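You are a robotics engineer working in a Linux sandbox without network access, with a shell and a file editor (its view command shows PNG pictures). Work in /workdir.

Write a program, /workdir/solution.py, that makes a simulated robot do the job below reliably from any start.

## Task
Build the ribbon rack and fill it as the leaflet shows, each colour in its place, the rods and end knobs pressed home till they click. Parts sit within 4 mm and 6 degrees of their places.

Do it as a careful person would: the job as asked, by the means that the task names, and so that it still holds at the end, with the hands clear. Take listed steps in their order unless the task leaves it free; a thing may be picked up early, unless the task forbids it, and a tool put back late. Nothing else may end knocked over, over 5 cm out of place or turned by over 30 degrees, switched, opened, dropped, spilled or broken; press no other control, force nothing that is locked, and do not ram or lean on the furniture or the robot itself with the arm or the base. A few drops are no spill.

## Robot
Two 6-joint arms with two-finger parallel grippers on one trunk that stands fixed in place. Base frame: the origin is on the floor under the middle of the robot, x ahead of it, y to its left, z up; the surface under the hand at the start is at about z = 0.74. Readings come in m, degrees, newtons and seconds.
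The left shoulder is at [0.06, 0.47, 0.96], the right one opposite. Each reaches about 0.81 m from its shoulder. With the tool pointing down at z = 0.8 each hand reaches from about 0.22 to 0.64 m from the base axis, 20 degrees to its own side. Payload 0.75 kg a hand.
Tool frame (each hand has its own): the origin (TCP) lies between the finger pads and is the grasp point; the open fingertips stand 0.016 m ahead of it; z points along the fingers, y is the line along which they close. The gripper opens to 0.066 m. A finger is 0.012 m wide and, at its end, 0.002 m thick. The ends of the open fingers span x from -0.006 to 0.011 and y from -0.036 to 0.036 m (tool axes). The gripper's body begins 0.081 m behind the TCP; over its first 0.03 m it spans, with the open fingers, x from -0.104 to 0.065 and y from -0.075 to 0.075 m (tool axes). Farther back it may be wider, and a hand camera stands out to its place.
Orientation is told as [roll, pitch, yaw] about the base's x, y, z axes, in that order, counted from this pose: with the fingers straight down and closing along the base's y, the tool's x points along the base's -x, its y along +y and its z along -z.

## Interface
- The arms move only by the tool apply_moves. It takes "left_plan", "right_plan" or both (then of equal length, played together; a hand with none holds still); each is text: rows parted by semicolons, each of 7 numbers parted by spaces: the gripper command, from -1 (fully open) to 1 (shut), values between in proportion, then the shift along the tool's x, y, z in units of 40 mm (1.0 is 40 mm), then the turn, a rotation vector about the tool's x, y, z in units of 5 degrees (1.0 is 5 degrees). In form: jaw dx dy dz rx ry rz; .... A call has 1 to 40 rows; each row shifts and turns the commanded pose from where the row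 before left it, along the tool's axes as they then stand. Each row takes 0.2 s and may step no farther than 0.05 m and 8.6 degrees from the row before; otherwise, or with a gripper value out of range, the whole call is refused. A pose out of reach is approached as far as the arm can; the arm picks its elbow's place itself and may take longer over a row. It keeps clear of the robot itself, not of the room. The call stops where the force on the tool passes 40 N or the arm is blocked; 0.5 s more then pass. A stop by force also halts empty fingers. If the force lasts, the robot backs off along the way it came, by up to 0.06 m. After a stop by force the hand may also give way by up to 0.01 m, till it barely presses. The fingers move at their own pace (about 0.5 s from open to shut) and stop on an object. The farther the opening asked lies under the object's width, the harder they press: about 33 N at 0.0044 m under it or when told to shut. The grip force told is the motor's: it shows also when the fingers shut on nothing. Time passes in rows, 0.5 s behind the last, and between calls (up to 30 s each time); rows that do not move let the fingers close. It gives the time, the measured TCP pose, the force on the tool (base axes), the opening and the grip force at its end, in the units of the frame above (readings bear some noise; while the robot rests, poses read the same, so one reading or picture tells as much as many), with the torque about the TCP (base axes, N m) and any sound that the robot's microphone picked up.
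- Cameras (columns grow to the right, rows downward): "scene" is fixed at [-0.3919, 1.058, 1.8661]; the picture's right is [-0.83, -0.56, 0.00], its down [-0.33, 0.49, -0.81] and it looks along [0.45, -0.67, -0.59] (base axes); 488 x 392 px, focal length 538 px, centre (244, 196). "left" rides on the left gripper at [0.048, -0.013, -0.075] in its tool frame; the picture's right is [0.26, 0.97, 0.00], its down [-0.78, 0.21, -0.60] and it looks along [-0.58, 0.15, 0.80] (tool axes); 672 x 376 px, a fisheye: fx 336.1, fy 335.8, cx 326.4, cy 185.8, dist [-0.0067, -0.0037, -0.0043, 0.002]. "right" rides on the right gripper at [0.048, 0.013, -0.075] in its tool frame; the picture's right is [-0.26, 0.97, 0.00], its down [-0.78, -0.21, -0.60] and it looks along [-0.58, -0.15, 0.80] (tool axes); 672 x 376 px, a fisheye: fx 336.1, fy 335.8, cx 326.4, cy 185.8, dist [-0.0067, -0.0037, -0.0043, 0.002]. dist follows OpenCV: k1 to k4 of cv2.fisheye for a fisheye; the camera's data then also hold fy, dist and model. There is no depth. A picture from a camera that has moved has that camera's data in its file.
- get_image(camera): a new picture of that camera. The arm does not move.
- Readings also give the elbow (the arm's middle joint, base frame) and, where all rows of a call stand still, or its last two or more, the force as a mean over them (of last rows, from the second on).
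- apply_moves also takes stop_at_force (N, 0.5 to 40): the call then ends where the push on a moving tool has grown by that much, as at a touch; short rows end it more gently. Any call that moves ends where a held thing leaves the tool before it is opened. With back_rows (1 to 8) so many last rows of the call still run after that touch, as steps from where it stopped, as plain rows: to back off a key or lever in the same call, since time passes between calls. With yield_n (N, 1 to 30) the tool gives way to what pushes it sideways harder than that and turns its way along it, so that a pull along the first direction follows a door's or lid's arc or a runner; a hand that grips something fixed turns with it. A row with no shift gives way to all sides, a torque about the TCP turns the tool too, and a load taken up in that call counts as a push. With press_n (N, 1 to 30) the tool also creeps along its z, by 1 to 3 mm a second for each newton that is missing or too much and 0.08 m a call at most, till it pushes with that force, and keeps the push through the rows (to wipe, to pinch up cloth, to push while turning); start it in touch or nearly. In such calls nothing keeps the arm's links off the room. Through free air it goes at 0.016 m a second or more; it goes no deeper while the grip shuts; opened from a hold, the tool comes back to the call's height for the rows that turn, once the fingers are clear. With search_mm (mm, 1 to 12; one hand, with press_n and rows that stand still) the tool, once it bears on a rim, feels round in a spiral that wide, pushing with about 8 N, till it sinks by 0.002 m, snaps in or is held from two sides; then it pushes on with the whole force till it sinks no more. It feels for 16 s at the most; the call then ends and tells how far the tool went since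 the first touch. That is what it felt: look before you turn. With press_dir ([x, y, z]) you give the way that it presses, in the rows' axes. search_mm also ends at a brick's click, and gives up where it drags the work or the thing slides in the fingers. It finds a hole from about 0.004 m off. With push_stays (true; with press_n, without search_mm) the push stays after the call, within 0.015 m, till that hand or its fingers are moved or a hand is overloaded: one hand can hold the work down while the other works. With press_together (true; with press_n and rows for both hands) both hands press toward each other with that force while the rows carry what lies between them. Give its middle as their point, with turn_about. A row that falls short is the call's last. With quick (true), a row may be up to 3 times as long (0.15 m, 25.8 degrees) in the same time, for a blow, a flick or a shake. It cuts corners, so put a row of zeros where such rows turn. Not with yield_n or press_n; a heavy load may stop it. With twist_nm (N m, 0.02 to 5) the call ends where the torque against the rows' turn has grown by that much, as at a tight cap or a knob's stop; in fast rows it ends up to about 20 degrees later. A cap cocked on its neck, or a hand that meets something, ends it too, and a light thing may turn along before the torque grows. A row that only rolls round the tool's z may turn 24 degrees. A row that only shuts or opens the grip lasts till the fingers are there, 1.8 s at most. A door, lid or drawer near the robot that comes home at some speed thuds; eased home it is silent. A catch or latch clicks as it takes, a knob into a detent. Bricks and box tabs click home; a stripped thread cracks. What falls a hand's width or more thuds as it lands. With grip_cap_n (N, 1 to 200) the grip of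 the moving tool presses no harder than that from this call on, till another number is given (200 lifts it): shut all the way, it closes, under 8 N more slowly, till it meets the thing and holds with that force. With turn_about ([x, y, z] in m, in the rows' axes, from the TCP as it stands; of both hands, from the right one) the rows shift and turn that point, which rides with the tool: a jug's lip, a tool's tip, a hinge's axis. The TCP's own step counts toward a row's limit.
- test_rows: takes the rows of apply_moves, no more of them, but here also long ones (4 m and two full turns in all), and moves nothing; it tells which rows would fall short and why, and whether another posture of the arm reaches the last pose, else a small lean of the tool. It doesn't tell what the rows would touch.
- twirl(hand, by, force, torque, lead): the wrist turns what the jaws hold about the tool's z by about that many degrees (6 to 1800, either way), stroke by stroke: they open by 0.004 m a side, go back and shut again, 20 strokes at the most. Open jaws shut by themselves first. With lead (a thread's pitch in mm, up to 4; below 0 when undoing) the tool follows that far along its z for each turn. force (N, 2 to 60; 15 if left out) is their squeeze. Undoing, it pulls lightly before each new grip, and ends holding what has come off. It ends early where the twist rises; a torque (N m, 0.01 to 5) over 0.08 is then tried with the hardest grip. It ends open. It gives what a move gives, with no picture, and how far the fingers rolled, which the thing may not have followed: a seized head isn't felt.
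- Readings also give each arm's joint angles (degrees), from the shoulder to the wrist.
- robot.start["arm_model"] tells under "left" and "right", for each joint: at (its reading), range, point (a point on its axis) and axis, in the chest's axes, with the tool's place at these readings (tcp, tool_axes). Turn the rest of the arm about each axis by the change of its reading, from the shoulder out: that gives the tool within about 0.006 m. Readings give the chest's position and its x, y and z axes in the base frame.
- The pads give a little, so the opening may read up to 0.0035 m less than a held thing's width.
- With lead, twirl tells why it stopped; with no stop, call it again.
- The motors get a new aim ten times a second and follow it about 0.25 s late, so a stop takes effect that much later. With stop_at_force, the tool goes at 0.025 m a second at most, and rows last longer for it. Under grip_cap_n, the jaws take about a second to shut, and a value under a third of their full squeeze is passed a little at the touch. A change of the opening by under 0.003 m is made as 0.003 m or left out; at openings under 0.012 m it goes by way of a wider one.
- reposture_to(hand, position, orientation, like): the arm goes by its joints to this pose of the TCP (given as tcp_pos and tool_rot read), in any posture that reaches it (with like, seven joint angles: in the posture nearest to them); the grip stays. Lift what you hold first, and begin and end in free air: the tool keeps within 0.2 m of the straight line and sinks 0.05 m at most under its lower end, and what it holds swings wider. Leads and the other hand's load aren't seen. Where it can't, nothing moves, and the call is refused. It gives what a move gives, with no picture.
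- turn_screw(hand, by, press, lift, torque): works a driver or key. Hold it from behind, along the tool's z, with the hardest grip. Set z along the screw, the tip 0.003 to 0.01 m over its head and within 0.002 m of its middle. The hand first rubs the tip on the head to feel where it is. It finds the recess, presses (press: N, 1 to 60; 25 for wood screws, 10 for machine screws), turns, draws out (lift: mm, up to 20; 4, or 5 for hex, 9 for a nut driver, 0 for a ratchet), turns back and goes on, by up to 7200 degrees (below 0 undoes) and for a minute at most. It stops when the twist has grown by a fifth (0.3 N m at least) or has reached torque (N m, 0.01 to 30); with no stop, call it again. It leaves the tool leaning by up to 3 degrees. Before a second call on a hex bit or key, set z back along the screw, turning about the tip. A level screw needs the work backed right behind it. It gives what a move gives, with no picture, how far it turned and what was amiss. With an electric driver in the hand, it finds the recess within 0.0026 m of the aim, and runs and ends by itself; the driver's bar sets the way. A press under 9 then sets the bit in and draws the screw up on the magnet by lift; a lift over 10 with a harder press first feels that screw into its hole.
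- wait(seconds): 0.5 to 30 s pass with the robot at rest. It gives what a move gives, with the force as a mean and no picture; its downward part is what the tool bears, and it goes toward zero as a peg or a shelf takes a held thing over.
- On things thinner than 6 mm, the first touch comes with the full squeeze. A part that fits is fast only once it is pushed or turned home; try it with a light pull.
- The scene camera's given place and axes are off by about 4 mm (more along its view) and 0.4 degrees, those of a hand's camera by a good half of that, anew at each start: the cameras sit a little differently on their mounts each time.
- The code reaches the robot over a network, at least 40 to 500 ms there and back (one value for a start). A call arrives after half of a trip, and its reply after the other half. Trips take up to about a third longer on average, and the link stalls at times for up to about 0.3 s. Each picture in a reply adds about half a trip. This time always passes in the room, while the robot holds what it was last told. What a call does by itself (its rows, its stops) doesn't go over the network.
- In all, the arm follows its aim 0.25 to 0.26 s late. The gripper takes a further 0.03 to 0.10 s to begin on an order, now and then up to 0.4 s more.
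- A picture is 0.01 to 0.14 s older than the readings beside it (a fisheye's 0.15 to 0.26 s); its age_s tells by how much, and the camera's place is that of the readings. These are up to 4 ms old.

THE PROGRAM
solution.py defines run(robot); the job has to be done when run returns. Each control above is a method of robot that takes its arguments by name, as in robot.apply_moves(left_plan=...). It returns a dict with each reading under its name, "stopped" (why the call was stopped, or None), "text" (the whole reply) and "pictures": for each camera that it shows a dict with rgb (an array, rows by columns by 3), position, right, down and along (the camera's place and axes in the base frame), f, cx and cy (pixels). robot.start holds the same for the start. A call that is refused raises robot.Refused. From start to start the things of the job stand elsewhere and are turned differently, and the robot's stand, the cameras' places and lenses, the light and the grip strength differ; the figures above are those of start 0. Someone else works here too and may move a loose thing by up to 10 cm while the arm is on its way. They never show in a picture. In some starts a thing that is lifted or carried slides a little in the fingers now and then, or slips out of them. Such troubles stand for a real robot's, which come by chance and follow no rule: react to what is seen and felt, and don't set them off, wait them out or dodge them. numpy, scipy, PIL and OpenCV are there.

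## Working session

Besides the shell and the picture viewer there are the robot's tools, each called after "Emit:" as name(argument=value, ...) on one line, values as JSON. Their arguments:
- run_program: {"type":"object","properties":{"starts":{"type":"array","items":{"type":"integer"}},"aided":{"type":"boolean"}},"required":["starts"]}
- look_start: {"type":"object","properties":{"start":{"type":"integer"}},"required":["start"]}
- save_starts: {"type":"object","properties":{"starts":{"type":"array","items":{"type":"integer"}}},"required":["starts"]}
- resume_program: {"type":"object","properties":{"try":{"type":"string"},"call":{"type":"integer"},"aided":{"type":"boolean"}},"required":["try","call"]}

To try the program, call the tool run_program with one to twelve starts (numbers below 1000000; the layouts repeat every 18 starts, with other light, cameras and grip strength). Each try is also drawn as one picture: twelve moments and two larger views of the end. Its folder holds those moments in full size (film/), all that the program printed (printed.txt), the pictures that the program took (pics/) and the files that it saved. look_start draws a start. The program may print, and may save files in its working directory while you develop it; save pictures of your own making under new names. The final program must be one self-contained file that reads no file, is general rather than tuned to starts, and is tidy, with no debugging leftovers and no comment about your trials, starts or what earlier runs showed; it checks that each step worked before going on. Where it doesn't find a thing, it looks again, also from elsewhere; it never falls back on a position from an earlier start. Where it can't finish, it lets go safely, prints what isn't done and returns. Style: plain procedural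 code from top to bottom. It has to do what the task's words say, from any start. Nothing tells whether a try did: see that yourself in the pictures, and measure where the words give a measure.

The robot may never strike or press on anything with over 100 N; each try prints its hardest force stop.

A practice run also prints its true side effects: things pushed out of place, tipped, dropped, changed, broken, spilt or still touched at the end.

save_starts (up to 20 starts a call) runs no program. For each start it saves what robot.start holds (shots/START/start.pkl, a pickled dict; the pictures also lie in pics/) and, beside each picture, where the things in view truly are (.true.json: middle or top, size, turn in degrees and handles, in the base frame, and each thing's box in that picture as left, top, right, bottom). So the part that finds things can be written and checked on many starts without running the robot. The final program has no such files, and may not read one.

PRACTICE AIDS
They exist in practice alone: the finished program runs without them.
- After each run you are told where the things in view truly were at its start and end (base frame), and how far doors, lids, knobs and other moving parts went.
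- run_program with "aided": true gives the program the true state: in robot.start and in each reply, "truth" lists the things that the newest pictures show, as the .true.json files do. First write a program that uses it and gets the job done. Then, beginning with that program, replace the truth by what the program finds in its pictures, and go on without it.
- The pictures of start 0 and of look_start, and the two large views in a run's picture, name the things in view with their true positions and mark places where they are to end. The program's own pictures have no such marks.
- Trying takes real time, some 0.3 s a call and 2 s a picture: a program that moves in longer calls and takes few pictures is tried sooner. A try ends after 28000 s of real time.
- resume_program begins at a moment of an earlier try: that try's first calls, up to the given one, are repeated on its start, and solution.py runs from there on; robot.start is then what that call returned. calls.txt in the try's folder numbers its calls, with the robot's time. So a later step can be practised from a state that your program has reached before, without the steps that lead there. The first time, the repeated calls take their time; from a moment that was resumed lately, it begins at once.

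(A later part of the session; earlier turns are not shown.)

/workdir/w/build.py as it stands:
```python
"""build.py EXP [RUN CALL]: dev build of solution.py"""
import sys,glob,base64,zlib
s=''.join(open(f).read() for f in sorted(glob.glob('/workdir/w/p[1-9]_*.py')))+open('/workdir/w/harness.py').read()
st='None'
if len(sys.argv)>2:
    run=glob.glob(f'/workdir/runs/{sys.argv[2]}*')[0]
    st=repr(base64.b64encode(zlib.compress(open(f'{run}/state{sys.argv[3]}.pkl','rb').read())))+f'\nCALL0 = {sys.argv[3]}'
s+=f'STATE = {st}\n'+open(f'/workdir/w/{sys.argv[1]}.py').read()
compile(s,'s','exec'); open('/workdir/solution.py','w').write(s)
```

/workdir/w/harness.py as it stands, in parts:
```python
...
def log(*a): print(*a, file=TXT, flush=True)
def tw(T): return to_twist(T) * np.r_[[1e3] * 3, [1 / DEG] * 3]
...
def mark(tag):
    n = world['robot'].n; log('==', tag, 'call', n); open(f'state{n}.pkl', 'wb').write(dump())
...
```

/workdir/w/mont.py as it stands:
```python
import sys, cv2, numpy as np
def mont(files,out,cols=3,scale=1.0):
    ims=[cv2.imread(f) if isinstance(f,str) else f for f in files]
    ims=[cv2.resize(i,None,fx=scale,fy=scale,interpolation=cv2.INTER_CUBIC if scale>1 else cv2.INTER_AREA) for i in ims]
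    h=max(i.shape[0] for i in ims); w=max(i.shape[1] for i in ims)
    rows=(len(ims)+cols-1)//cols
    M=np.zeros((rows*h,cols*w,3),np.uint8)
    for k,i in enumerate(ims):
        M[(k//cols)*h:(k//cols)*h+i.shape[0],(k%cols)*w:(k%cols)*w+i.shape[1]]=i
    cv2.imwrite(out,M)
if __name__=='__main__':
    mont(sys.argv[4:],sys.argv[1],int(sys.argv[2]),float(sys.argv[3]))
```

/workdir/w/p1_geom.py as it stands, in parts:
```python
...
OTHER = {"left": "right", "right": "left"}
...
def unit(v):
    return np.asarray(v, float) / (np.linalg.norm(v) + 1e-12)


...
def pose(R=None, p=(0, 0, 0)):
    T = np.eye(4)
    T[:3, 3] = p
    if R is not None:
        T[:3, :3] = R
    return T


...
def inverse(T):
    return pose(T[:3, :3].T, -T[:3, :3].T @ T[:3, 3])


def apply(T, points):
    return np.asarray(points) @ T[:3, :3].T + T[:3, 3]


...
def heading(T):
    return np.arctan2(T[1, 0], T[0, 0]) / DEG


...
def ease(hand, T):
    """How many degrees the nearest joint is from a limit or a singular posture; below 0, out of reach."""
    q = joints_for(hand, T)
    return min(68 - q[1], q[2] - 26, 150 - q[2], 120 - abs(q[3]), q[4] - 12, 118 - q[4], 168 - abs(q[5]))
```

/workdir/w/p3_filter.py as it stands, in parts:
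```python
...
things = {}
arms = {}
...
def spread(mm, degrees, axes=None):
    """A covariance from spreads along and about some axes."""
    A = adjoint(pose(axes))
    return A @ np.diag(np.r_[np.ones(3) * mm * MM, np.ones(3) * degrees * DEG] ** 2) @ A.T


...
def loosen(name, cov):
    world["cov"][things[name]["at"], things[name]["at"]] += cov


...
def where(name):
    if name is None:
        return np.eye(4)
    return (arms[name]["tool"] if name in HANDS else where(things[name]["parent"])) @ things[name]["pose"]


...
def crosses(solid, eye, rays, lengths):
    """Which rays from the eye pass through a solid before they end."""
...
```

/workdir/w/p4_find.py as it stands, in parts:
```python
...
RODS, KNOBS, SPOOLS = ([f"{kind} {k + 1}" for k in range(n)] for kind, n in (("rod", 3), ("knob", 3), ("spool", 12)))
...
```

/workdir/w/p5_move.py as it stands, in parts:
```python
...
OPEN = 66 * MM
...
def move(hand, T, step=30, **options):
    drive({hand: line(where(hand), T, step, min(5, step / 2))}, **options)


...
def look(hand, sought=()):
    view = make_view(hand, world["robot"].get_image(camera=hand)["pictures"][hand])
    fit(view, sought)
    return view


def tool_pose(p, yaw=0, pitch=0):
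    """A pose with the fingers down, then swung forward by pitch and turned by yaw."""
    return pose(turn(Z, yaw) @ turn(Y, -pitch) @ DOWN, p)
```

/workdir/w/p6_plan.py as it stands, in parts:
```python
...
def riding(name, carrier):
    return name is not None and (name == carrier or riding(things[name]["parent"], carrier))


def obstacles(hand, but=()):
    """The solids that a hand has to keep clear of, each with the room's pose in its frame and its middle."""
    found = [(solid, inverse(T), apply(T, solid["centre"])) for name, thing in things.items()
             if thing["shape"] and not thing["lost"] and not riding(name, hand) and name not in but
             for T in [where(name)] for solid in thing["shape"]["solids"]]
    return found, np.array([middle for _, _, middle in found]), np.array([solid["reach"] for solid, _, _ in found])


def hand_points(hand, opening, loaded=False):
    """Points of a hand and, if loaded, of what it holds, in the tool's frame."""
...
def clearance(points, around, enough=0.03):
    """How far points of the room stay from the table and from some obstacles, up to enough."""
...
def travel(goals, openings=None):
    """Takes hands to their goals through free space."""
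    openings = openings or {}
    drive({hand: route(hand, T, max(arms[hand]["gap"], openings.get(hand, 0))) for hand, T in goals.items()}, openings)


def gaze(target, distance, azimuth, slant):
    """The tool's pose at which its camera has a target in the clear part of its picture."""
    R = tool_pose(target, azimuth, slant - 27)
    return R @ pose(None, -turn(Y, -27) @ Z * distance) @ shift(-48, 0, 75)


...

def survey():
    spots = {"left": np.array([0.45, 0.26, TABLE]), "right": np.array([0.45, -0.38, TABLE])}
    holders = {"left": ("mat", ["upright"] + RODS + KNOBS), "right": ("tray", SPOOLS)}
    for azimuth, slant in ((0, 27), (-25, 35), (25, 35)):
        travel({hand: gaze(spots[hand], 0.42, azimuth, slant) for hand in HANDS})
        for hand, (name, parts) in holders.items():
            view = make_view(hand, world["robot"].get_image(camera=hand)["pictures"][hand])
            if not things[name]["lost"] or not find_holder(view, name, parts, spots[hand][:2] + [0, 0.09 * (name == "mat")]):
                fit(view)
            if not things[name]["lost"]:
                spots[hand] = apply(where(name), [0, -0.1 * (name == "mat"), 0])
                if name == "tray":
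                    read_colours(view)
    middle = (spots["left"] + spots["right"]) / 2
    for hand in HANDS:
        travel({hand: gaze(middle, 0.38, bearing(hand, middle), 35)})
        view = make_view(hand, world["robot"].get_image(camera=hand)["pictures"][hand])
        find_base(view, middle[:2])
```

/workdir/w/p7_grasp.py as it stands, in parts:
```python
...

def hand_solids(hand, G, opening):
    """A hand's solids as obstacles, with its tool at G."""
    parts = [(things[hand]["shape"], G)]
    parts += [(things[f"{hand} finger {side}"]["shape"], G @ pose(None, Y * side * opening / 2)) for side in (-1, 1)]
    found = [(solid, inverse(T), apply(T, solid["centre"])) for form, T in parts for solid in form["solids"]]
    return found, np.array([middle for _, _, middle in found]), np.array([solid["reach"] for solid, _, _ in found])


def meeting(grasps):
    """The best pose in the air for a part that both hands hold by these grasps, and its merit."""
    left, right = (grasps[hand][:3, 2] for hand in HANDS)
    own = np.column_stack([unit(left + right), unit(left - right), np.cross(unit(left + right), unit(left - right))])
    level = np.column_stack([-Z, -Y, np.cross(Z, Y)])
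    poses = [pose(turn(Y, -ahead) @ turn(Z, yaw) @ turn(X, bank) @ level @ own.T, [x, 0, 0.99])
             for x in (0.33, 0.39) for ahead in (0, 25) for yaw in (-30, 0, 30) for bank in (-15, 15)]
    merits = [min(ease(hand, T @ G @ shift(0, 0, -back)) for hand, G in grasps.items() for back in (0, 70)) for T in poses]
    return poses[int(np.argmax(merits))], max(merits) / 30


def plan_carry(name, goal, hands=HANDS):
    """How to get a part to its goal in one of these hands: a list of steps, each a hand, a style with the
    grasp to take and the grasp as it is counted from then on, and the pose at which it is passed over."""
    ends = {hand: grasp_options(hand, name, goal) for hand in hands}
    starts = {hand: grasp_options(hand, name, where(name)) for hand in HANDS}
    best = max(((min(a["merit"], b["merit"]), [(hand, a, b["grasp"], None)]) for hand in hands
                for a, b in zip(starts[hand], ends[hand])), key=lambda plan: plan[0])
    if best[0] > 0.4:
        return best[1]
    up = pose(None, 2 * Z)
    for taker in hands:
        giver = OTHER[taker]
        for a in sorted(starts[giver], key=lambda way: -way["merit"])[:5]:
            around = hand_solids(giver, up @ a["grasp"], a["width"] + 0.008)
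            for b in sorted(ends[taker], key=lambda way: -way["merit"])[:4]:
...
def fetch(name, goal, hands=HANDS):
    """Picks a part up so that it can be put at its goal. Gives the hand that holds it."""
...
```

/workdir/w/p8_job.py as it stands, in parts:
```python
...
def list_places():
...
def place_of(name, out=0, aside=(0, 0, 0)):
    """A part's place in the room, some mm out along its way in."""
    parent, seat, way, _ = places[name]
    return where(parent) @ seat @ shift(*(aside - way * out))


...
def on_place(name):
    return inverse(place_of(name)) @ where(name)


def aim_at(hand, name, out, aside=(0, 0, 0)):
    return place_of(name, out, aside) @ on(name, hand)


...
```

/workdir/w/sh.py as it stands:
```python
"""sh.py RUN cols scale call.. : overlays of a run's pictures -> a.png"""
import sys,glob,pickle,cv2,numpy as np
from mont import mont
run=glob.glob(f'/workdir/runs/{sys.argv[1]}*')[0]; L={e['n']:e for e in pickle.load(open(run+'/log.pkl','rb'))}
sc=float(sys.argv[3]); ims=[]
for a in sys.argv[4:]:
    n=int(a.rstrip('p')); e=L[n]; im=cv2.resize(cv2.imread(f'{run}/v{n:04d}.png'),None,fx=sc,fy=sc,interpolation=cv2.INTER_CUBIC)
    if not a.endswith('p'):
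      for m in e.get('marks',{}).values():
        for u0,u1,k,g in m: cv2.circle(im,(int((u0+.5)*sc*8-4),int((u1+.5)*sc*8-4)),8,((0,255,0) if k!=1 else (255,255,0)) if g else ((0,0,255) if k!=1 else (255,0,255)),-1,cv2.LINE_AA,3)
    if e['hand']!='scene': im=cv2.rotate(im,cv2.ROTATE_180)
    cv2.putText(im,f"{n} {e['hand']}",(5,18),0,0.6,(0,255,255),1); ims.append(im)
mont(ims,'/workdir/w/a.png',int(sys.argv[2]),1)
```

Emit:
resume_program(try="015_start7", call=130)

```text
start 7: the program ran to its end; ended at 270 s after 73 calls; force stops 0; side effects: none; picture: runs/016_start7/film.png
truly, at the start (base frame, m): rack base middle [0.439, -0.089, 0.754], turned -92.0 degrees; rack upright middle [0.447, 0.315, 0.828], turned -3.0 degrees; ribbon spool middle [0.437, -0.386, 0.774], turned -1.0 degrees; ribbon spool middle [0.534, -0.444, 0.774], turned -1.0 degrees; ribbon spool middle [0.339, -0.384, 0.774], turned -1.0 degrees; ribbon spool middle [0.536, -0.332, 0.774], turned -1.0 degrees; ribbon spool middle [0.435, -0.498, 0.774], turned -1.0 degrees; ribbon spool middle [0.338, -0.44, 0.774], turned -1.0 degrees; ribbon spool middle [0.535, -0.388, 0.774], turned -1.0 degrees; ribbon spool middle [0.337, -0.496, 0.774], turned -1.0 degrees; ribbon spool middle [0.438, -0.33, 0.774], turned -1.0 degrees; ribbon spool middle [0.533, -0.5, 0.774], turned -1.0 degrees; ribbon spool middle [0.34, -0.328, 0.774], turned -1.0 degrees; ribbon spool middle [0.436, -0.442, 0.774], turned -1.0 degrees; guide bar middle [0.329, 0.202, 0.768], turned -93.0 degrees; long rod middle [0.56, 0.195, 0.762], turned -3.0 degrees
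truly, at the end (base frame, m): rack base middle [0.439, -0.09, 0.754], turned -92.0 degrees; rack upright middle [0.457, -0.015, 0.828], turned -2.0 degrees; ribbon spool middle [0.437, -0.386, 0.774], turned -1.0 degrees; ribbon spool middle [0.534, -0.444, 0.774], turned -1.0 degrees; ribbon spool middle [0.339, -0.384, 0.774], turned -1.0 degrees; ribbon spool middle [0.536, -0.332, 0.774], turned -1.0 degrees; ribbon spool middle [0.338, -0.44, 0.774], turned -1.0 degrees; ribbon spool middle [0.438, -0.33, 0.774], turned -1.0 degrees; ribbon spool middle [0.533, -0.5, 0.774], turned -1.0 degrees; ribbon spool middle [0.34, -0.328, 0.774], turned -1.0 degrees; ribbon spool middle [0.436, -0.442, 0.774], turned -1.0 degrees; guide bar middle [0.33, 0.202, 0.768], turned -93.0 degrees; long rod middle [0.383, -0.071, 0.81], turned -2.0 degrees; end knob middle [0.4, 0.243, 0.759], turned -3.0 degrees; medium rod middle [0.455, -0.064, 0.845], turned 178.0 degrees; end knob middle [0.397, 0.188, 0.759], turned -4.0 degrees
calls 203 real 101
```

```bash
cd /workdir; cat runs/016_start7/log.txt | cut -c1-170 | grep -v "see"
```

```text
['black', 'yellow', 'purple', 'purple', 'pink', 'red', 'teal', 'blue', 'green', 'pink', 'orange', 'teal']
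step left rod 2 merit 0.93 G [ -1.39  -6.5    7.88 122.05 122.05  10.68] q [ 29.1   39.71  88.63  -6.57  42.88 -59.31]
  #131 l t174 n11 at [495. 238. 833.] err [-1.2 -1.3 -0.5 -0.   0.1  0. ] F [1.0, -1.0, 2.6] gap 37.0 g 0.0
  #133 l t176 n3 at [503. 238. 793.] err [-1.4 -0.6 -0.8  0.1  0.3 -0. ] F [-5.3, 2.8, 1.4] gap 37.0 g 0.0
  #135 l t178 n3 at [508. 238. 770.] err [-1.1 -0.6 -0.4  0.   0.2 -0.1] F [-5.2, 2.4, 1.5] gap 37.0 g 0.1
  #136 l t180 n0 at [509. 239. 770.] err  F [-6.0, 2.6, 0.5] gap 20.4 g 32.8
  #137 l t182 n3 at [509. 239. 804.] err [-0.3 -0.  -0.3  0.1  0.2  0.4] F [-0.8, 0.7, -2.9] gap 20.4 g 32.8
step right rod 2 merit 0.98 G [  8.67 -59.01  -1.53  39.59 -87.26 -95.58] q [ 40.98  12.39 108.14  89.05  44.49 -10.08]
  #139 l t186 n9 at [ 384.    1. 1000.] err [-0.4 -0.3  1.6 -0.3 -0.2 -0.1] F [0.9, -1.3, -2.7] gap 20.4 g 33.4
  #139 r t186 n14 at [ 347.  -94. 1039.] err [-0.6  0.8  1.7  0.2  0.1  0. ] F [4.9, 2.7, -0.9] gap 30.3 g 0.0
  #142 r t188 n3 at [ 348.  -56. 1023.] err [ 0.8 -0.1  0.7  0.1  0.   0. ] F [-3.9, -3.6, -0.1] gap 30.3 g 0.0
  #144 r t190 n3 at [ 348.  -35. 1015.] err [ 0.6 -0.2 -0.4  0.1  0.2  0.2] F [-3.0, -4.8, 0.0] gap 30.3 g 0.0
  #145 r t192 n0 at [ 348.  -35. 1016.] err  F [-3.2, -4.6, 1.8] gap 10.4 g 33.0
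  #146 l t193 n0 at [ 384.    0. 1003.] err  F [1.8, -2.2, -1.0] gap 34.4 g 0.1
  #147 l t195 n4 at [ 384.   31. 1043.] err [ 0.3 -0.6  1.   0.1 -0.2 -0.1] F [5.5, -5.9, 0.8] gap 34.4 g 0.0
== held call 149
brace 0.8483948414577129 [ -0.    23.72  82.37  87.26  87.26 -55.59] [  35.2    46.41   82.34   88.48   49.19 -120.64]
  #150 l t200 n15 at [458.  35. 850.] err [ 0.7 -0.6 -1.1  0.  -0.2 -0.2] F [-5.0, 3.6, 1.9] gap 0.0 g 22.4
  #152 r t205 n16 at [ 453. -132.  853.] err [ 1.2 -1.2 -0.7 -0.1 -0.1 -0.4] F [0.7, -0.1, 2.1] gap 10.4 g 32.9
  #154 l t207 n3 at [457.  10. 850.] err [ 0.4 -0.2 -0.9 -0.1 -0.1 -0.2] F [-5.2, 3.7, 2.1] gap 0.0 g 22.9
  #154 r t207 n3 at [ 452. -103.  854.] err [-0.2 -0.2  0.2 -0.1 -0.1  0.1] F [-4.3, -3.1, 0.5] gap 10.4 g 32.8
    rod 2 [ -0.2 -18.    0.2  -0.   -0.4  -0.1]
== before call 156
  #157 l t210 n2 at [456.   6. 850.] err [-0.4 -0.5 -1.2 -0.1 -0.1 -0.1] F [-4.4, 3.5, 1.8] gap 0.0 g 23.1
  #157 r t210 n6 at [454. -86. 854.] err [ 0.3  0.1  0.  -0.1 -0.2  0. ] F [-5.9, -4.1, -0.5] gap 10.4 g 33.2
    rod 2 [ 0.3 -1.9 -0.1 -0.1 -0.2  0. ]
push 4
  #158 l t211 n1 at [456.   6. 849.] err [-0.   0.7 -2.3  0.3  0.  -0. ] F [2.4, 2.9, -3.6] gap 0.0 g 22.9
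  #158 r t211 n1 at [454. -84. 854.] err [ 0.3  0.1  0.1 -0.1  0.1  0.2] F [-6.6, -9.5, 0.6] gap 10.4 g 32.7
    rod 2 [ 0.1  0.1  0.  -0.1  0.1  0.2]
push 8
  #159 l t213 n1 at [457.   6. 850.] err [ 0.7  0.3 -0.9  0.1  0.   0.2] F [3.1, 8.0, -3.0] gap 0.0 g 22.7
  #159 r t213 n1 at [454. -84. 854.] err [ 0.4  0.1  0.2 -0.1  0.1  0.2] F [3.3, -6.2, -0.2] gap 10.4 g 33.5
    rod 2 [ 0.2  0.1  0.1 -0.1  0.1  0.2]
push 12
  #160 l t214 n1 at [456.   6. 850.] err [-0.1  0.9 -1.3  0.4  0.1 -0.2] F [0.7, 13.4, -3.2] gap 0.0 g 22.7
  #160 r t214 n1 at [454. -83. 854.] err [ 0.4  0.6  0.4 -0.  -0.   0.1] F [4.0, -10.7, 0.0] gap 10.4 g 33.5
    rod 2 [ 0.3  0.7  0.4 -0.  -0.   0.1]
push 16
  #161 l t215 n1 at [456.   6. 850.] err [-0.   0.8 -0.8  0.3 -0.  -0.1] F [6.5, 13.1, -3.8] gap 0.0 g 22.8
  #161 r t215 n1 at [454. -83. 855.] err [ 0.9  0.9  0.7 -0.  -0.2  0.3] F [3.9, -14.0, -1.3] gap 10.4 g 32.9
    rod 2 [ 0.7  1.   0.7 -0.  -0.2  0.3]
push 20
  #162   heard: snap
  #162 l t216 n1 at [457.   6. 852.] err [ 0.6 -0.1  0.6 -0.  -0.2  0.1] F [-0.6, 23.0, -1.0] gap 0.0 g 23.1
  #162 r t216 n1 at [454. -83. 855.] err [ 0.6  1.3  0.8 -0.  -0.1  0. ] F [2.6, -15.4, 0.4] gap 10.7 g 33.1
    rod 2 [ 0.6  1.3  0.8 -0.  -0.1  0. ]
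  #163 l t218 n1 at [456.   6. 851.] err [ 0.   0.2 -0.  -0.1  0.1  0.1] F [2.8, -2.3, -0.9] gap 0.0 g 22.7
  #163 r t218 n1 at [453. -83. 854.] err [-0.1  0.7 -0.   0.2 -0.1  0. ] F [5.2, 5.3, 0.1] gap 10.7 g 33.2
    rod 2 [-0.1  0.7  0.1  0.2 -0.1  0. ]
  #164 r t219 n0 at [454. -85. 854.] err  F [2.3, 2.1, -2.4] gap 24.4 g 0.1
  #165 l t221 n3 at [457.  35. 851.] err [-0.  -0.8 -0.2 -0.   0.1 -0. ] F [4.6, -4.0, -4.5] gap 0.0 g 22.9
  #165 r t221 n5 at [ 453. -112.  894.] err [-0.3  0.6 -1.1 -0.2  0.   0.3] F [5.8, 3.8, -1.5] gap 24.4 g 0.1
    rod 2 [ 0.  -0.1  0.4  0.   0.   0.1]
    upright [ 0.6  0.8  0.1  0.  -0.2 -0.2]
[438.85 -92.84 768.07  -0.03  -0.02  -1.68]
== done rod 2 call 167
step left rod 3 merit 0.99 G [ -0.    -2.17   8.18 110.4  110.4  -29.58] q [  17.16   35.84  102.77   45.13   43.06 -110.08]
  #168 l t226 n7 at [459. 278. 825.] err [-1.3 -0.7 -1.3  0.1 -0.  -0.2] F [5.6, -1.9, -2.9] gap 37.0 g 0.1
  #170 l t228 n3 at [458. 257. 791.] err [-0.6 -0.7 -0.3  0.2  0.2 -0.2] F [-4.7, 2.0, 2.3] gap 37.0 g 0.1
  #172 l t230 n3 at [457. 246. 770.] err [-0.5  0.1 -0.2  0.1  0.3 -0.2] F [-5.7, 1.2, 2.4] gap 37.0 g 0.1
  #173 l t231 n0 at [460. 245. 770.] err  F [-3.2, 2.5, 1.0] gap 20.4 g 32.5
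  #174 l t233 n3 at [459. 245. 805.] err [-0.2 -0.2  0.2 -0.2 -0.3  0. ] F [0.8, -1.4, -3.4] gap 20.4 g 32.9
step right rod 3 merit 0.96 G [ -8.81 -40.51  -0.   -82.39  42.89 -42.89] q [  41.8    24.83   73.64   32.89   58.37 -124.68]
  #176 l t236 n10 at [395.   3. 996.] err [ 0.  -0.4  1.7 -0.1 -0.1  0.3] F [1.5, -0.1, -3.0] gap 20.4 g 33.2
  #176 r t236 n9 at [ 415.  -69. 1059.] err [-0.4 -0.4  1.2  0.1  0.2 -0. ] F [0.5, 0.1, -2.3] gap 28.5 g 0.1
  #179 r t239 n3 at [ 414.  -43. 1026.] err [ 0.2 -0.2 -0.7  0.  -0.2  0.1] F [0.7, 1.1, 1.9] gap 28.5 g 0.1
  #181 r t241 n3 at [ 415.  -29. 1012.] err [ 0.3  0.9  2.1  0.3 -0.3 -0. ] F [-3.4, -3.1, -0.1] gap 28.5 g 0.1
  #182 r t243 n0 at [ 416.  -29. 1012.] err  F [-2.8, -5.9, 0.9] gap 10.7 g 32.8
  #183 l t244 n0 at [395.   2. 999.] err  F [0.8, 0.4, -2.3] gap 34.4 g 0.1
  #184 l t246 n4 at [ 395.   48. 1018.] err [ 0.  -0.1 -0.3 -0.   0.1 -0. ] F [4.7, -5.1, -0.9] gap 34.4 g 0.1
== held call 186
brace 0.7124916969203253 [ 68.46  23.22 117.37  73.52  95.82 -46.84] [  34.46   45.96   75.17   88.43   37.76 -109.31]
  #187 l t250 n11 at [525.  35. 885.] err [-0.7  2.  -1.2 -0.1 -0.2 -0.1] F [1.3, 0.2, 1.6] gap 0.0 g 23.1
  #189 r t254 n12 at [ 523. -116.  889.] err [ 0.4  0.8 -1.  -0.2 -0.1 -0.1] F [-1.3, 0.2, 1.0] gap 10.7 g 33.5
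  #191 l t256 n3 at [524.   9. 885.] err [-0.6  1.1 -0.9  0.1 -0.1 -0.2] F [-6.5, 3.9, 2.1] gap 0.0 g 23.7
  #191 r t256 n3 at [523. -87. 889.] err [-0.9  1.2 -0.9 -0.2  0.1 -0. ] F [-6.5, -4.7, -0.1] gap 10.7 g 32.9
    rod 3 [ -1.1 -17.3  -0.5  -0.1   0.   -0.2]
== before call 193
  #194 l t259 n2 at [525.   5. 885.] err [ 0.4  1.4 -0.8  0.3 -0.1 -0. ] F [-5.8, 4.9, 1.0] gap 0.0 g 22.7
  #194 r t259 n6 at [525. -74. 888.] err [ 0.5 -1.9 -1.2 -0.2  0.2  0.1] F [-6.6, -5.7, -0.2] gap 10.7 g 32.8
    rod 3 [ 0.5 -3.9 -1.4 -0.2  0.2  0.1]
push 4
  #195 l t261 n1 at [526.   5. 885.] err [ 1.7  2.3 -0.7  0.3 -0.   0.3] F [-5.0, 10.2, 1.8] gap 0.0 g 23.0
  #195 r t261 n1 at [525. -73. 889.] err [ 0.9 -2.9 -0.9 -0.5 -0.1  0.1] F [-9.9, -12.9, 2.7] gap 10.7 g 33.2
    rod 3 [ 1.  -3.  -1.3 -0.5 -0.1  0.1]
push 8
  #196 l t262 n1 at [527.   5. 887.] err [ 2.9  2.   0.6 -0.2 -0.4  0.4] F [-0.6, 10.8, 1.2] gap 0.0 g 23.7
  #196 r t262 n1 at [525. -73. 889.] err [ 0.9 -2.8 -0.8 -0.5 -0.   0.2] F [-4.0, -14.5, -0.3] gap 10.7 g 32.7
    rod 3 [ 0.9 -2.9 -1.2 -0.5 -0.   0.2]
push 12
  #197 l t263 n1 at [526.   5. 886.] err [ 1.6  2.3 -0.6  0.1  0.3  0.3] F [-2.1, 17.8, -0.2] gap 0.0 g 23.4
  #197 r t263 n1 at [525. -72. 889.] err [ 1.1 -2.5 -0.9 -0.3 -0.2  0.2] F [-1.9, -16.1, 1.1] gap 10.7 g 32.9
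    rod 3 [ 1.  -2.5 -1.1 -0.3 -0.2  0.2]
push 16
  #198   heard: snap
  #198 l t264 n1 at [525.   3. 887.] err [ 0.8  0.   0.5 -0.1 -0.2  0.1] F [4.3, 17.6, -0.7] gap 0.0 g 22.9
  #198 r t264 n1 at [524. -70. 890.] err [ 0.   0.2  0.8 -0.1  0.1 -0.2] F [-5.3, -21.9, -0.8] gap 10.4 g 32.7
    rod 3 [ 0.1  0.2  0.8 -0.1  0.1 -0.2]
  #199 l t266 n1 at [525.   4. 885.] err [ 0.1  1.1 -1.   0.3  0.3  0.1] F [1.8, -1.4, -1.6] gap 0.0 g 23.2
  #199 r t266 n1 at [524. -70. 890.] err [-0.2  0.2  0.9  0.1  0.1 -0.1] F [1.3, 1.0, 0.3] gap 10.4 g 32.7
    rod 3 [-0.1  0.2  1.   0.1  0.1 -0.1]
  #200 r t267 n0 at [525. -70. 890.] err  F [4.2, 2.8, 0.3] gap 24.4 g 0.1
  #201 l t270 n3 at [526.  33. 886.] err [ 0.  -0.1 -0.4  0.1  0.1  0.3] F [6.6, -3.5, -2.8] gap 0.0 g 22.8
  #201 r t270 n6 at [517. -97. 931.] err [ 0.1  0.1  0.4 -0.  -0.3  0.2] F [7.0, 5.3, -1.8] gap 24.4 g 0.0
    rod 3 [ 0.  -0.1  0.3 -0.1 -0.  -0.2]
    upright [ 1.1  0.6  0.1  0.1 -0.2 -0.1]
[438.17 -92.57 768.1   -0.04  -0.    -1.65]
== done rod 3 call 203
== end call 203
```

View /workdir/runs/016_start7/film.png

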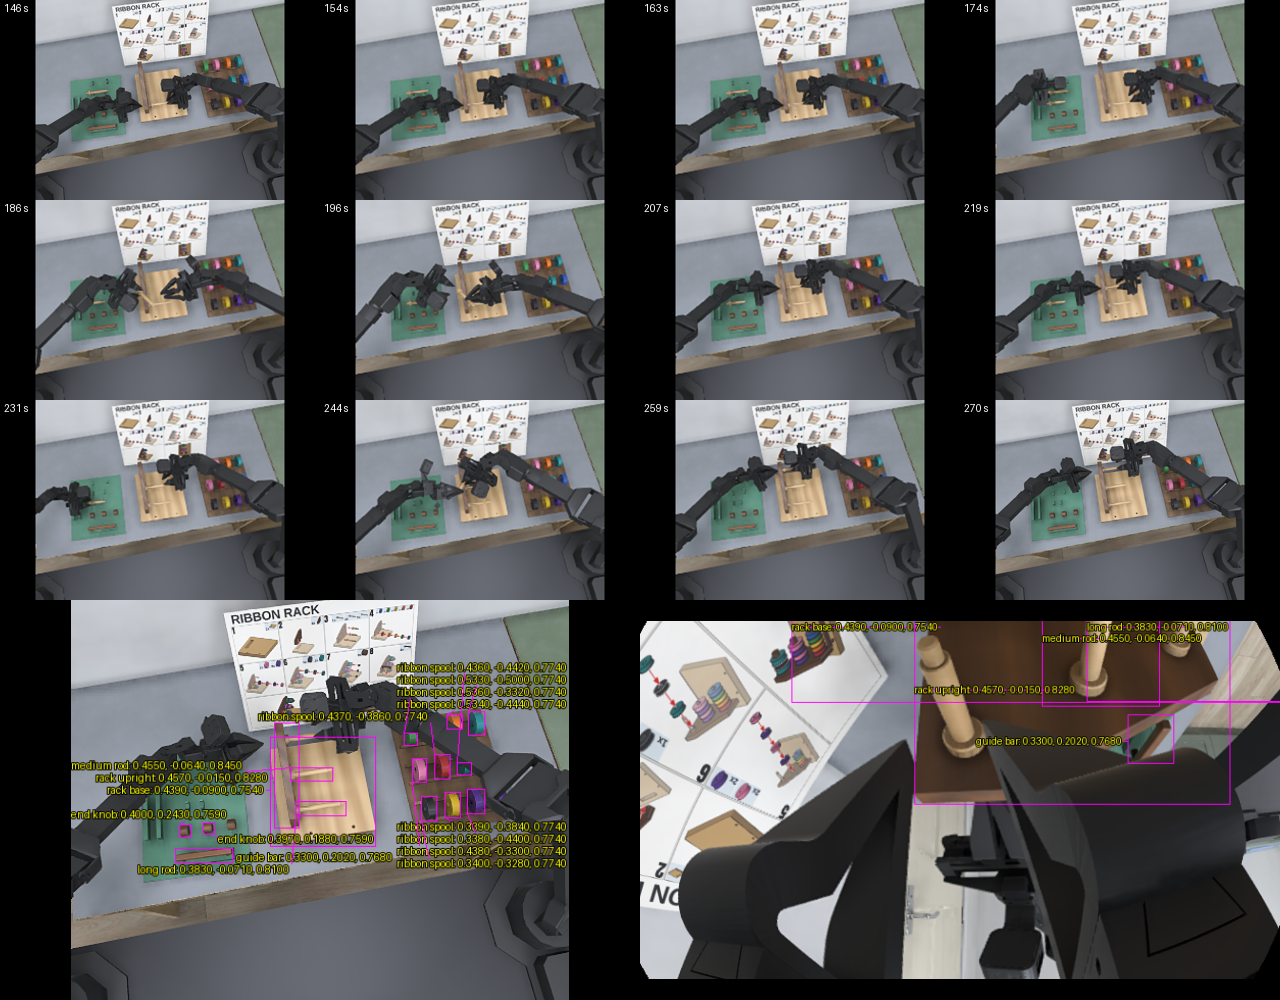

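```bash
cd /workdir/w; python3 - <<'E'
s=open('p6_plan.py').read()
a=s.index('def survey():')
new='''def hand_solids(hand, G, opening):
    """A hand's solids as obstacles, with its tool at G."""
    parts = [(things[hand]["shape"], G)]
    parts += [(things[f"{hand} finger {side}"]["shape"], G @ pose(None, Y * side * opening / 2)) for side in (-1, 1)]
    return solids_of(parts)


def in_the_way(eye, target, around):
    """Whether an obstacle stands between an eye and a point, some way short of that point."""
    ray, length = unit(target - eye)[None], np.linalg.norm(target - eye) - 0.035
    return any(crosses(solid, apply(T, eye), ray @ T[:3, :3].T, np.array([length]))[0] for solid, T, _ in around[0])


def plan_gaze(hand, target, distance, azimuth, slant, other_tools=()):
    """A pose with a clear view of a target, near to the wanted one. other_tools: where the other hand will be."""
    other = OTHER[hand]
    groups = [obstacles(hand, [name for name in things if other_tools and riding(name, other)])]
    groups += [hand_solids(other, T, OPEN) for T in other_tools]
    points, best = hand_points(hand, arms[hand]["gap"], True), (0, None)
    for cost, further, swung, tilted in sorted((further / 0.5 + abs(swung) / 200 + abs(tilted) / 120, further, swung, tilted)
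                                               for further in (0, 0.05, 0.11) for swung in range(-90, 91, 15)
                                               for tilted in (-30, -15, 0, 12)):
        T = gaze(target, distance + further, azimuth + swung, slant + tilted)
        worth = min(ease(hand, T) / 15, 1) * np.exp(-cost)
        if worth > best[0]:
            worth *= min((clearance(apply(T, points), group, 0.05) - 0.02) / 0.03 for group in groups)
        if worth > best[0]:
            worth *= 0.3 if any(in_the_way(apply(T, [0.048, 0, -0.075]), target, group) for group in groups) else 1
            best = max(best, (worth, T), key=lambda option: option[0])
    return best[1]


'''
s=s[:a]+new+s[a:]
s=s.replace('''def obstacles(hand, but=()):
    """The solids that a hand has to keep clear of, each with the room's pose in its frame and its middle."""
    found = [(solid, inverse(T), apply(T, solid["centre"])) for name, thing in things.items()
             if thing["shape"] and not thing["lost"] and not riding(name, hand) and name not in but
             for T in [where(name)] for solid in thing["shape"]["solids"]]
    return found, np.array([middle for _, _, middle in found]), np.array([solid["reach"] for solid, _, _ in found])
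''','''def solids_of(parts):
    """The solids of some shapes at their poses, each with the room's pose in its frame; their middles and reaches."""
    found = [(solid, inverse(T), apply(T, solid["centre"])) for form, T in parts for solid in form["solids"]]
    return found, np.array([middle for _, _, middle in found]), np.array([solid["reach"] for solid, _, _ in found])


def obstacles(hand, but=()):
    """The solids that a hand has to keep clear of."""
    return solids_of([(thing["shape"], where(name)) for name, thing in things.items()
                      if thing["shape"] and not thing["lost"] and not riding(name, hand) and name not in but])
''')
open('p6_plan.py','w').write(s)
s=open('p7_grasp.py').read()
a=s.index('def hand_solids'); b=s.index('def meeting')
s=s[:a]+s[b:]
open('p7_grasp.py','w').write(s)
E
cat > x10.py <<'E'
def at(name): log('   ', name, tw(on_place(name)).round(1))
def main():
    list_places(); h, o = 'right', 'left'
    order = [n for n in places if n in SPOOLS]
    name = order[0]; depth = places[name][3]
    travel({o: plan_gaze(o, place_of(name, depth)[:3, 3], 0.24, heading(where('base')) - 25, 55, [tool_pose(place_of(name, d)[:3, 3], 90, 15) for d in (0, depth)])})
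    look(o)
    fetch(name, place_of(name), [h]); mark('held')
    travel({h: aim_at(h, name, depth + 35)}); look(h, [name]); look(o, [name]); at(name)
    for aside in ((0, 0, 0), (2, 0, 0), (0, 0, 3), (-3, 0, 0), (0, 0, -2.5), (4, 0, 0)):
        log('try', aside)
        move(h, aim_at(h, name, depth + 6, aside), 10); look(h, [name]); look(o); at(name)
        move(h, aim_at(h, name, depth - 17, aside), 3, free=False); at(name)
        loosen('upright', spread(1, 1)); loosen('base', spread([2, 2, 0], [0, 0, 1])); loosen(name, spread(1, 1)); look(o, ['upright']); look(h, [name]); at(name); at('upright'); log(tw(where('base')))
        move(h, aim_at(h, name, depth + 14, aside), 5, free=False)
E
python3 build.py x10 016 203
```

```text
(no output)
```

Emit:
resume_program(try="016_start7", call=203)

```text
start 7: the program ran to its end; ended at 349 s after 55 calls; force stops 0; side effects: spool rack spool long0 is still touched; picture: runs/017_start7/film.png
truly, at the start (base frame, m): rack base middle [0.439, -0.089, 0.754], turned -92.0 degrees; rack upright middle [0.447, 0.315, 0.828], turned -3.0 degrees; ribbon spool middle [0.437, -0.386, 0.774], turned -1.0 degrees; ribbon spool middle [0.534, -0.444, 0.774], turned -1.0 degrees; ribbon spool middle [0.339, -0.384, 0.774], turned -1.0 degrees; ribbon spool middle [0.536, -0.332, 0.774], turned -1.0 degrees; ribbon spool middle [0.435, -0.498, 0.774], turned -1.0 degrees; ribbon spool middle [0.338, -0.44, 0.774], turned -1.0 degrees; ribbon spool middle [0.535, -0.388, 0.774], turned -1.0 degrees; ribbon spool middle [0.337, -0.496, 0.774], turned -1.0 degrees; ribbon spool middle [0.438, -0.33, 0.774], turned -1.0 degrees; ribbon spool middle [0.533, -0.5, 0.774], turned -1.0 degrees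; ribbon spool middle [0.34, -0.328, 0.774], turned -1.0 degrees; ribbon spool middle [0.436, -0.442, 0.774], turned -1.0 degrees; guide bar middle [0.329, 0.202, 0.768], turned -93.0 degrees; long rod middle [0.56, 0.195, 0.762], turned -3.0 degrees
truly, at the end (base frame, m): rack base middle [0.446, -0.07, 0.754], turned -95.0 degrees; rack upright middle [0.467, 0.003, 0.828], turned -5.0 degrees; ribbon spool middle [0.388, -0.143, 0.81], turned 176.0 degrees; ribbon spool middle [0.534, -0.444, 0.774], turned -1.0 degrees; ribbon spool middle [0.339, -0.384, 0.774], turned -1.0 degrees; ribbon spool middle [0.536, -0.332, 0.774], turned -1.0 degrees; ribbon spool middle [0.435, -0.498, 0.774], turned -1.0 degrees; ribbon spool middle [0.338, -0.44, 0.774], turned -1.0 degrees; ribbon spool middle [0.535, -0.388, 0.774], turned -1.0 degrees; ribbon spool middle [0.337, -0.496, 0.774], turned -1.0 degrees; ribbon spool middle [0.438, -0.33, 0.774], turned -1.0 degrees; ribbon spool middle [0.533, -0.5, 0.774], turned -1.0 degrees; ribbon spool middle [0.34, -0.328, 0.774], turned -1.0 degrees; ribbon spool middle [0.436, -0.442, 0.774], turned -1.0 degrees; guide bar middle [0.33, 0.202, 0.768], turned -93.0 degrees; long rod middle [0.391, -0.049, 0.81], turned -5.0 degrees
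calls 258 real 77
```

```bash
cd /workdir; cat runs/017_start7/log.txt | cut -c1-150 | grep -v "see" ; grep see runs/017_start7/log.txt | head -12 | cut -c1-200; cd w; python3 sh.py 017 2 1 $(grep see ../runs/017_start7/log.txt | awk '{print substr($1,2)}' | sed -n '2p;3p;4p;5p;6p;7p;8p;9p')
```

```text
  #204 l t276 n21 at [235. -74. 934.] err [-1.2 -0.4  0.3  0.1  0.1 -0.3] F [-0.2, -1.6, 2.8] gap 0.0 g 23.2
step right spool 6 merit 0.97 G [ -0.    -1.2    6.39 120.95 120.95 -12.71] q [ 17.61  28.1  109.35 -15.56  47.52 119.67]
  #206 r t284 n25 at [ 438. -378.  843.] err [ 0.3  0.3 -0.9 -0.  -0.  -0. ] F [5.5, 1.0, -2.3] gap 65.9 g 0.1
  #208 r t286 n2 at [ 438. -386.  804.] err [ 0.   0.5 -0.2  0.1 -0.2  0.1] F [0.7, 0.3, 2.3] gap 65.9 g 0.1
  #210 r t288 n3 at [ 438. -391.  780.] err [ 0.1  0.8 -0.3 -0.   0.1  0.2] F [1.2, 0.9, 2.1] gap 65.9 g 0.1
  #211 r t290 n0 at [ 437. -391.  780.] err  F [-1.0, 0.1, 6.6] gap 54.4 g 32.7
  #212 r t291 n3 at [ 438. -391.  814.] err [ 0.6  0.6 -1.1  0.   0.3  0.1] F [-1.4, -0.7, -3.1] gap 54.4 g 32.8
== held call 213
  #214 r t299 n28 at [ 373. -178.  815.] err [-1.   1.3  0.4 -0.   0.1  0.4] F [-1.9, -3.0, 2.6] gap 54.4 g 33.4
    spool 6 [  -2.3 -133.     0.9    0.1    0.2    0.4]
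try (0, 0, 0)
  #217 r t302 n3 at [ 376. -150.  815.] err [ 0.9  0.1  0.8 -0.1  0.1  0.1] F [-1.3, -4.7, 1.7] gap 54.4 g 32.9
    spool 6 [   0.9 -106.5    1.1   -0.1    0.1    0.1]
  #220 r t305 n8 at [ 380. -136.  815.] err [ 4.1 -8.1  0.1 -0.4  0.3 -1.3] F [-4.9, -14.1, 6.6] gap 54.4 g 33.4
    spool 6 [  4.3 -92.6   0.   -0.4   0.3  -1.3]
    spool 6 [  5.6 -94.7  -2.   -1.5   0.2  -0.9]
    upright [ 0.4  0.7  0.4  0.6  0.1 -0.2]
[442.88 -91.12 768.13  -0.05  -0.03  -2.13]
  #223 r t308 n5 at [ 374. -155.  815.] err [-0.4  0.1 -1.3 -0.2  0.1  0.2] F [1.7, 3.9, -3.5] gap 54.4 g 32.8
try (2, 0, 0)
  #224 r t310 n1 at [ 377. -148.  817.] err [ 0.2 -0.4  0.3  0.   0.   0. ] F [-2.2, -3.6, 2.3] gap 54.4 g 33.4
    spool 6 [   3.6 -106.5   -0.6   -0.     0.    -0.3]
  #227 r t313 n8 at [ 378. -126.  819.] err [ 0.9 -0.6  0.6  0.  -0.  -0. ] F [-1.3, -3.8, 1.5] gap 54.4 g 33.0
    spool 6 [  2.9 -85.1   0.6   0.   -0.   -0. ]
    spool 6 [  3.8 -89.6   0.9  -0.2   0.    0.5]
    upright [ 0.8  2.9  0.4  0.6  0.1 -0.6]
[443.82 -88.91 768.14  -0.05  -0.04  -2.39]
  #230 r t316 n6 at [ 376. -151.  817.] err [ 0.1  0.4 -1.2 -0.3  0.2  0.4] F [2.3, 3.9, -4.2] gap 54.4 g 33.2
try (0, 0, 3)
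  #231 r t318 n1 at [ 374. -143.  820.] err [ 0.2  0.1 -0.6 -0.   0.2  0. ] F [-0.2, -2.6, -0.4] gap 54.4 g 33.5
    spool 6 [   0.2 -108.9    2.8    0.     0.3    0.1]
  #234 r t321 n9 at [ 376. -118.  820.] err [ 0.1 -0.8 -0.3 -0.2  0.2 -0.2] F [-0.9, -4.2, 2.2] gap 54.4 g 32.7
    spool 6 [  0.2 -85.3   2.7  -0.2   0.2  -0.2]
    spool 6 [ -1.1 -85.4   2.4   0.1   0.3  -1.1]
    upright [ 0.9  2.1 -0.1  0.1 -0.2  0.5]
[443.87 -82.7  768.15  -0.04  -0.05  -2.56]
  #237 r t325 n7 at [ 376. -147.  820.] err [-0.   0.1 -0.8 -0.1  0.2  0.1] F [2.1, 3.8, -3.5] gap 54.4 g 32.6
try (-3, 0, 0)
  #238 r t326 n1 at [ 374. -138.  818.] err [ 0.5  0.4 -0.2  0.1  0.2 -0. ] F [-1.1, -4.1, 2.8] gap 54.4 g 33.6
    spool 6 [  -1.6 -105.7    0.5   -0.     0.3    0.1]
  #241 r t330 n8 at [ 375. -116.  818.] err [0.5 0.1 0.3 0.1 0.4 0. ] F [-1.2, -4.9, 1.9] gap 54.4 g 33.5
    spool 6 [ -2.6 -84.4   0.3   0.1   0.4   0. ]
    spool 6 [ -2.1 -83.3   0.1   0.1   0.3   0.1]
    upright [ 1.2  1.2 -0.2  0.1 -0.   0.3]
[443.76 -82.2  768.16  -0.03  -0.05  -2.37]
  #244 r t333 n7 at [ 373. -146.  816.] err [-0.   0.7 -2.1 -0.3  0.1  0. ] F [2.5, 4.0, -3.7] gap 54.4 g 33.2
try (0, 0, -2.5)
  #245 r t334 n1 at [ 376. -138.  815.] err [-0.2  1.  -0.4  0.   0.3  0.2] F [-3.1, -2.7, 2.3] gap 54.4 g 33.1
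    spool 6 [   0.4 -105.7   -2.6   -0.     0.3    0.3]
  #248 r t338 n8 at [ 379. -122.  815.] err [ 1.9 -5.9 -0.5  0.   0.1 -1.2] F [-7.4, -13.6, 7.2] gap 54.4 g 32.7
    spool 6 [  2.1 -90.5  -3.1   0.    0.1  -1.2]
    spool 6 [  1.9 -90.8  -2.2  -0.1   0.2  -1.1]
    upright [ 1.5  1.3 -0.1  0.2 -0.   0.3]
[444.23 -80.81 768.17  -0.03  -0.06  -2.49]
  #251 r t341 n5 at [ 377. -146.  815.] err [ 0.5  0.2 -1.  -0.3  0.1  0.1] F [1.4, 4.3, -4.2] gap 54.4 g 32.4
try (4, 0, 0)
  #252 r t342 n1 at [ 382. -138.  818.] err [ 1.3 -0.4  0.1 -0.  -0.1 -0.2] F [-2.1, -3.7, 1.2] gap 54.4 g 32.9
    spool 6 [   6.  -107.1    0.3   -0.    -0.1   -0.1]
  #255 r t346 n8 at [ 386. -123.  816.] err [ 4.8 -7.9 -2.3 -0.3  0.1 -1.5] F [-3.1, -13.0, 5.1] gap 54.4 g 33.1
    spool 6 [  9.1 -92.4  -2.3  -0.3   0.1  -1.5]
    spool 6 [ 11.2 -91.9  -3.   -0.1  -0.1   0.1]
    upright [ 0.7  0.6  0.2  0.1  0.2 -0.2]
[445.48 -81.22 768.18  -0.03  -0.07  -3.56]
  #258 r t349 n5 at [ 379. -146.  818.] err [ 0.5 -0.7 -1.4  0.  -0.   0.2] F [1.4, 4.4, -3.8] gap 54.4 g 32.8
== end call 258
  #205 l see f-1:69/0.04 mat:35/0.97 tray:60/0.98 base:128/0.89 up:40/1.00 rod1:39/0.90 knob1:11/0.45 knob2:20/0.75 knob3:20/0.95 s1:40/0.97 s2:26/0.81 s3:19/0.53 s4:18/0.83 s6:5/1.00 s7:15/0.87 s8:23
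  #207 r see tray:61/0.97 s1:59/0.98 s2:55/0.87 s3:11/0.82 s4:38/0.89 s5:12/1.00 s6:98/0.94 s7:66/0.92 s8:40/0.90 s10:82/0.95 s11:10/1.00
  #209 r see tray:48/0.96 s1:55/0.98 s2:61/0.87 s3:11/0.73 s4:33/0.91 s5:20/1.00 s6:122/0.93 s7:82/0.87 s8:35/1.00 s10:72/0.86
  #213 r see tray:36/0.86 s1:50/1.00 s2:72/0.88 s4:17/1.00 s6:106/0.93 s7:21/0.76 s8:40/0.90 s10:91/0.85 s11:18/0.94
  #215 r see mat:11/0.82 base:87/0.86 up:75/0.88 rod1:51/0.96 rod2:35/0.83 knob1:9/0.89 knob2:7/0.86 s6:106/0.05
  #216 l see f-1:69/0.06 mat:35/0.94 tray:22/1.00 base:110/0.66 up:39/0.97 rod1:33/0.82 knob1:11/0.45 knob2:20/0.70 knob3:20/0.80 s2:5/0.80 s3:4/0.75
  #218 r see mat:10/0.90 base:66/0.95 up:73/0.97 rod1:55/0.76 rod2:30/0.90 rod3:5/0.40 knob1:9/0.89 knob2:8/1.00 s6:106/0.08
  #219 l see f-1:69/0.07 mat:35/0.97 tray:31/1.00 base:98/0.60 up:39/0.95 rod1:28/0.79 knob1:11/0.55 knob2:20/0.70 knob3:20/0.80 s1:10/0.80 s2:6/0.83 s3:4/0.75
  #221 l see f-1:69/0.14 mat:35/0.97 tray:37/1.00 base:87/0.61 up:38/0.21 rod1:12/0.58 knob1:11/0.27 knob2:20/0.70 knob3:20/0.80 s1:15/0.67 s2:6/1.00 s3:4/0.75
  #222 r see mat:7/1.00 base:79/0.65 up:67/0.78 rod1:61/0.85 rod2:29/0.72 rod3:12/0.50 knob1:12/0.92 knob2:9/1.00 knob3:8/1.00 s6:111/0.70
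  #225 r see mat:12/0.75 base:74/0.73 up:75/0.81 rod1:60/0.83 rod2:32/0.88 rod3:5/0.60 knob1:12/0.92 knob2:9/1.00 knob3:8/1.00 s6:112/0.96
  #226 l see f-1:69/0.14 f1:77/0.49 mat:35/0.97 tray:31/1.00 base:96/0.54 up:38/0.18 rod1:26/0.81 knob1:11/0.27 knob2:20/0.60 knob3:20/0.75 s1:14/0.79 s2:9/0.89 s3:5/0.60
```

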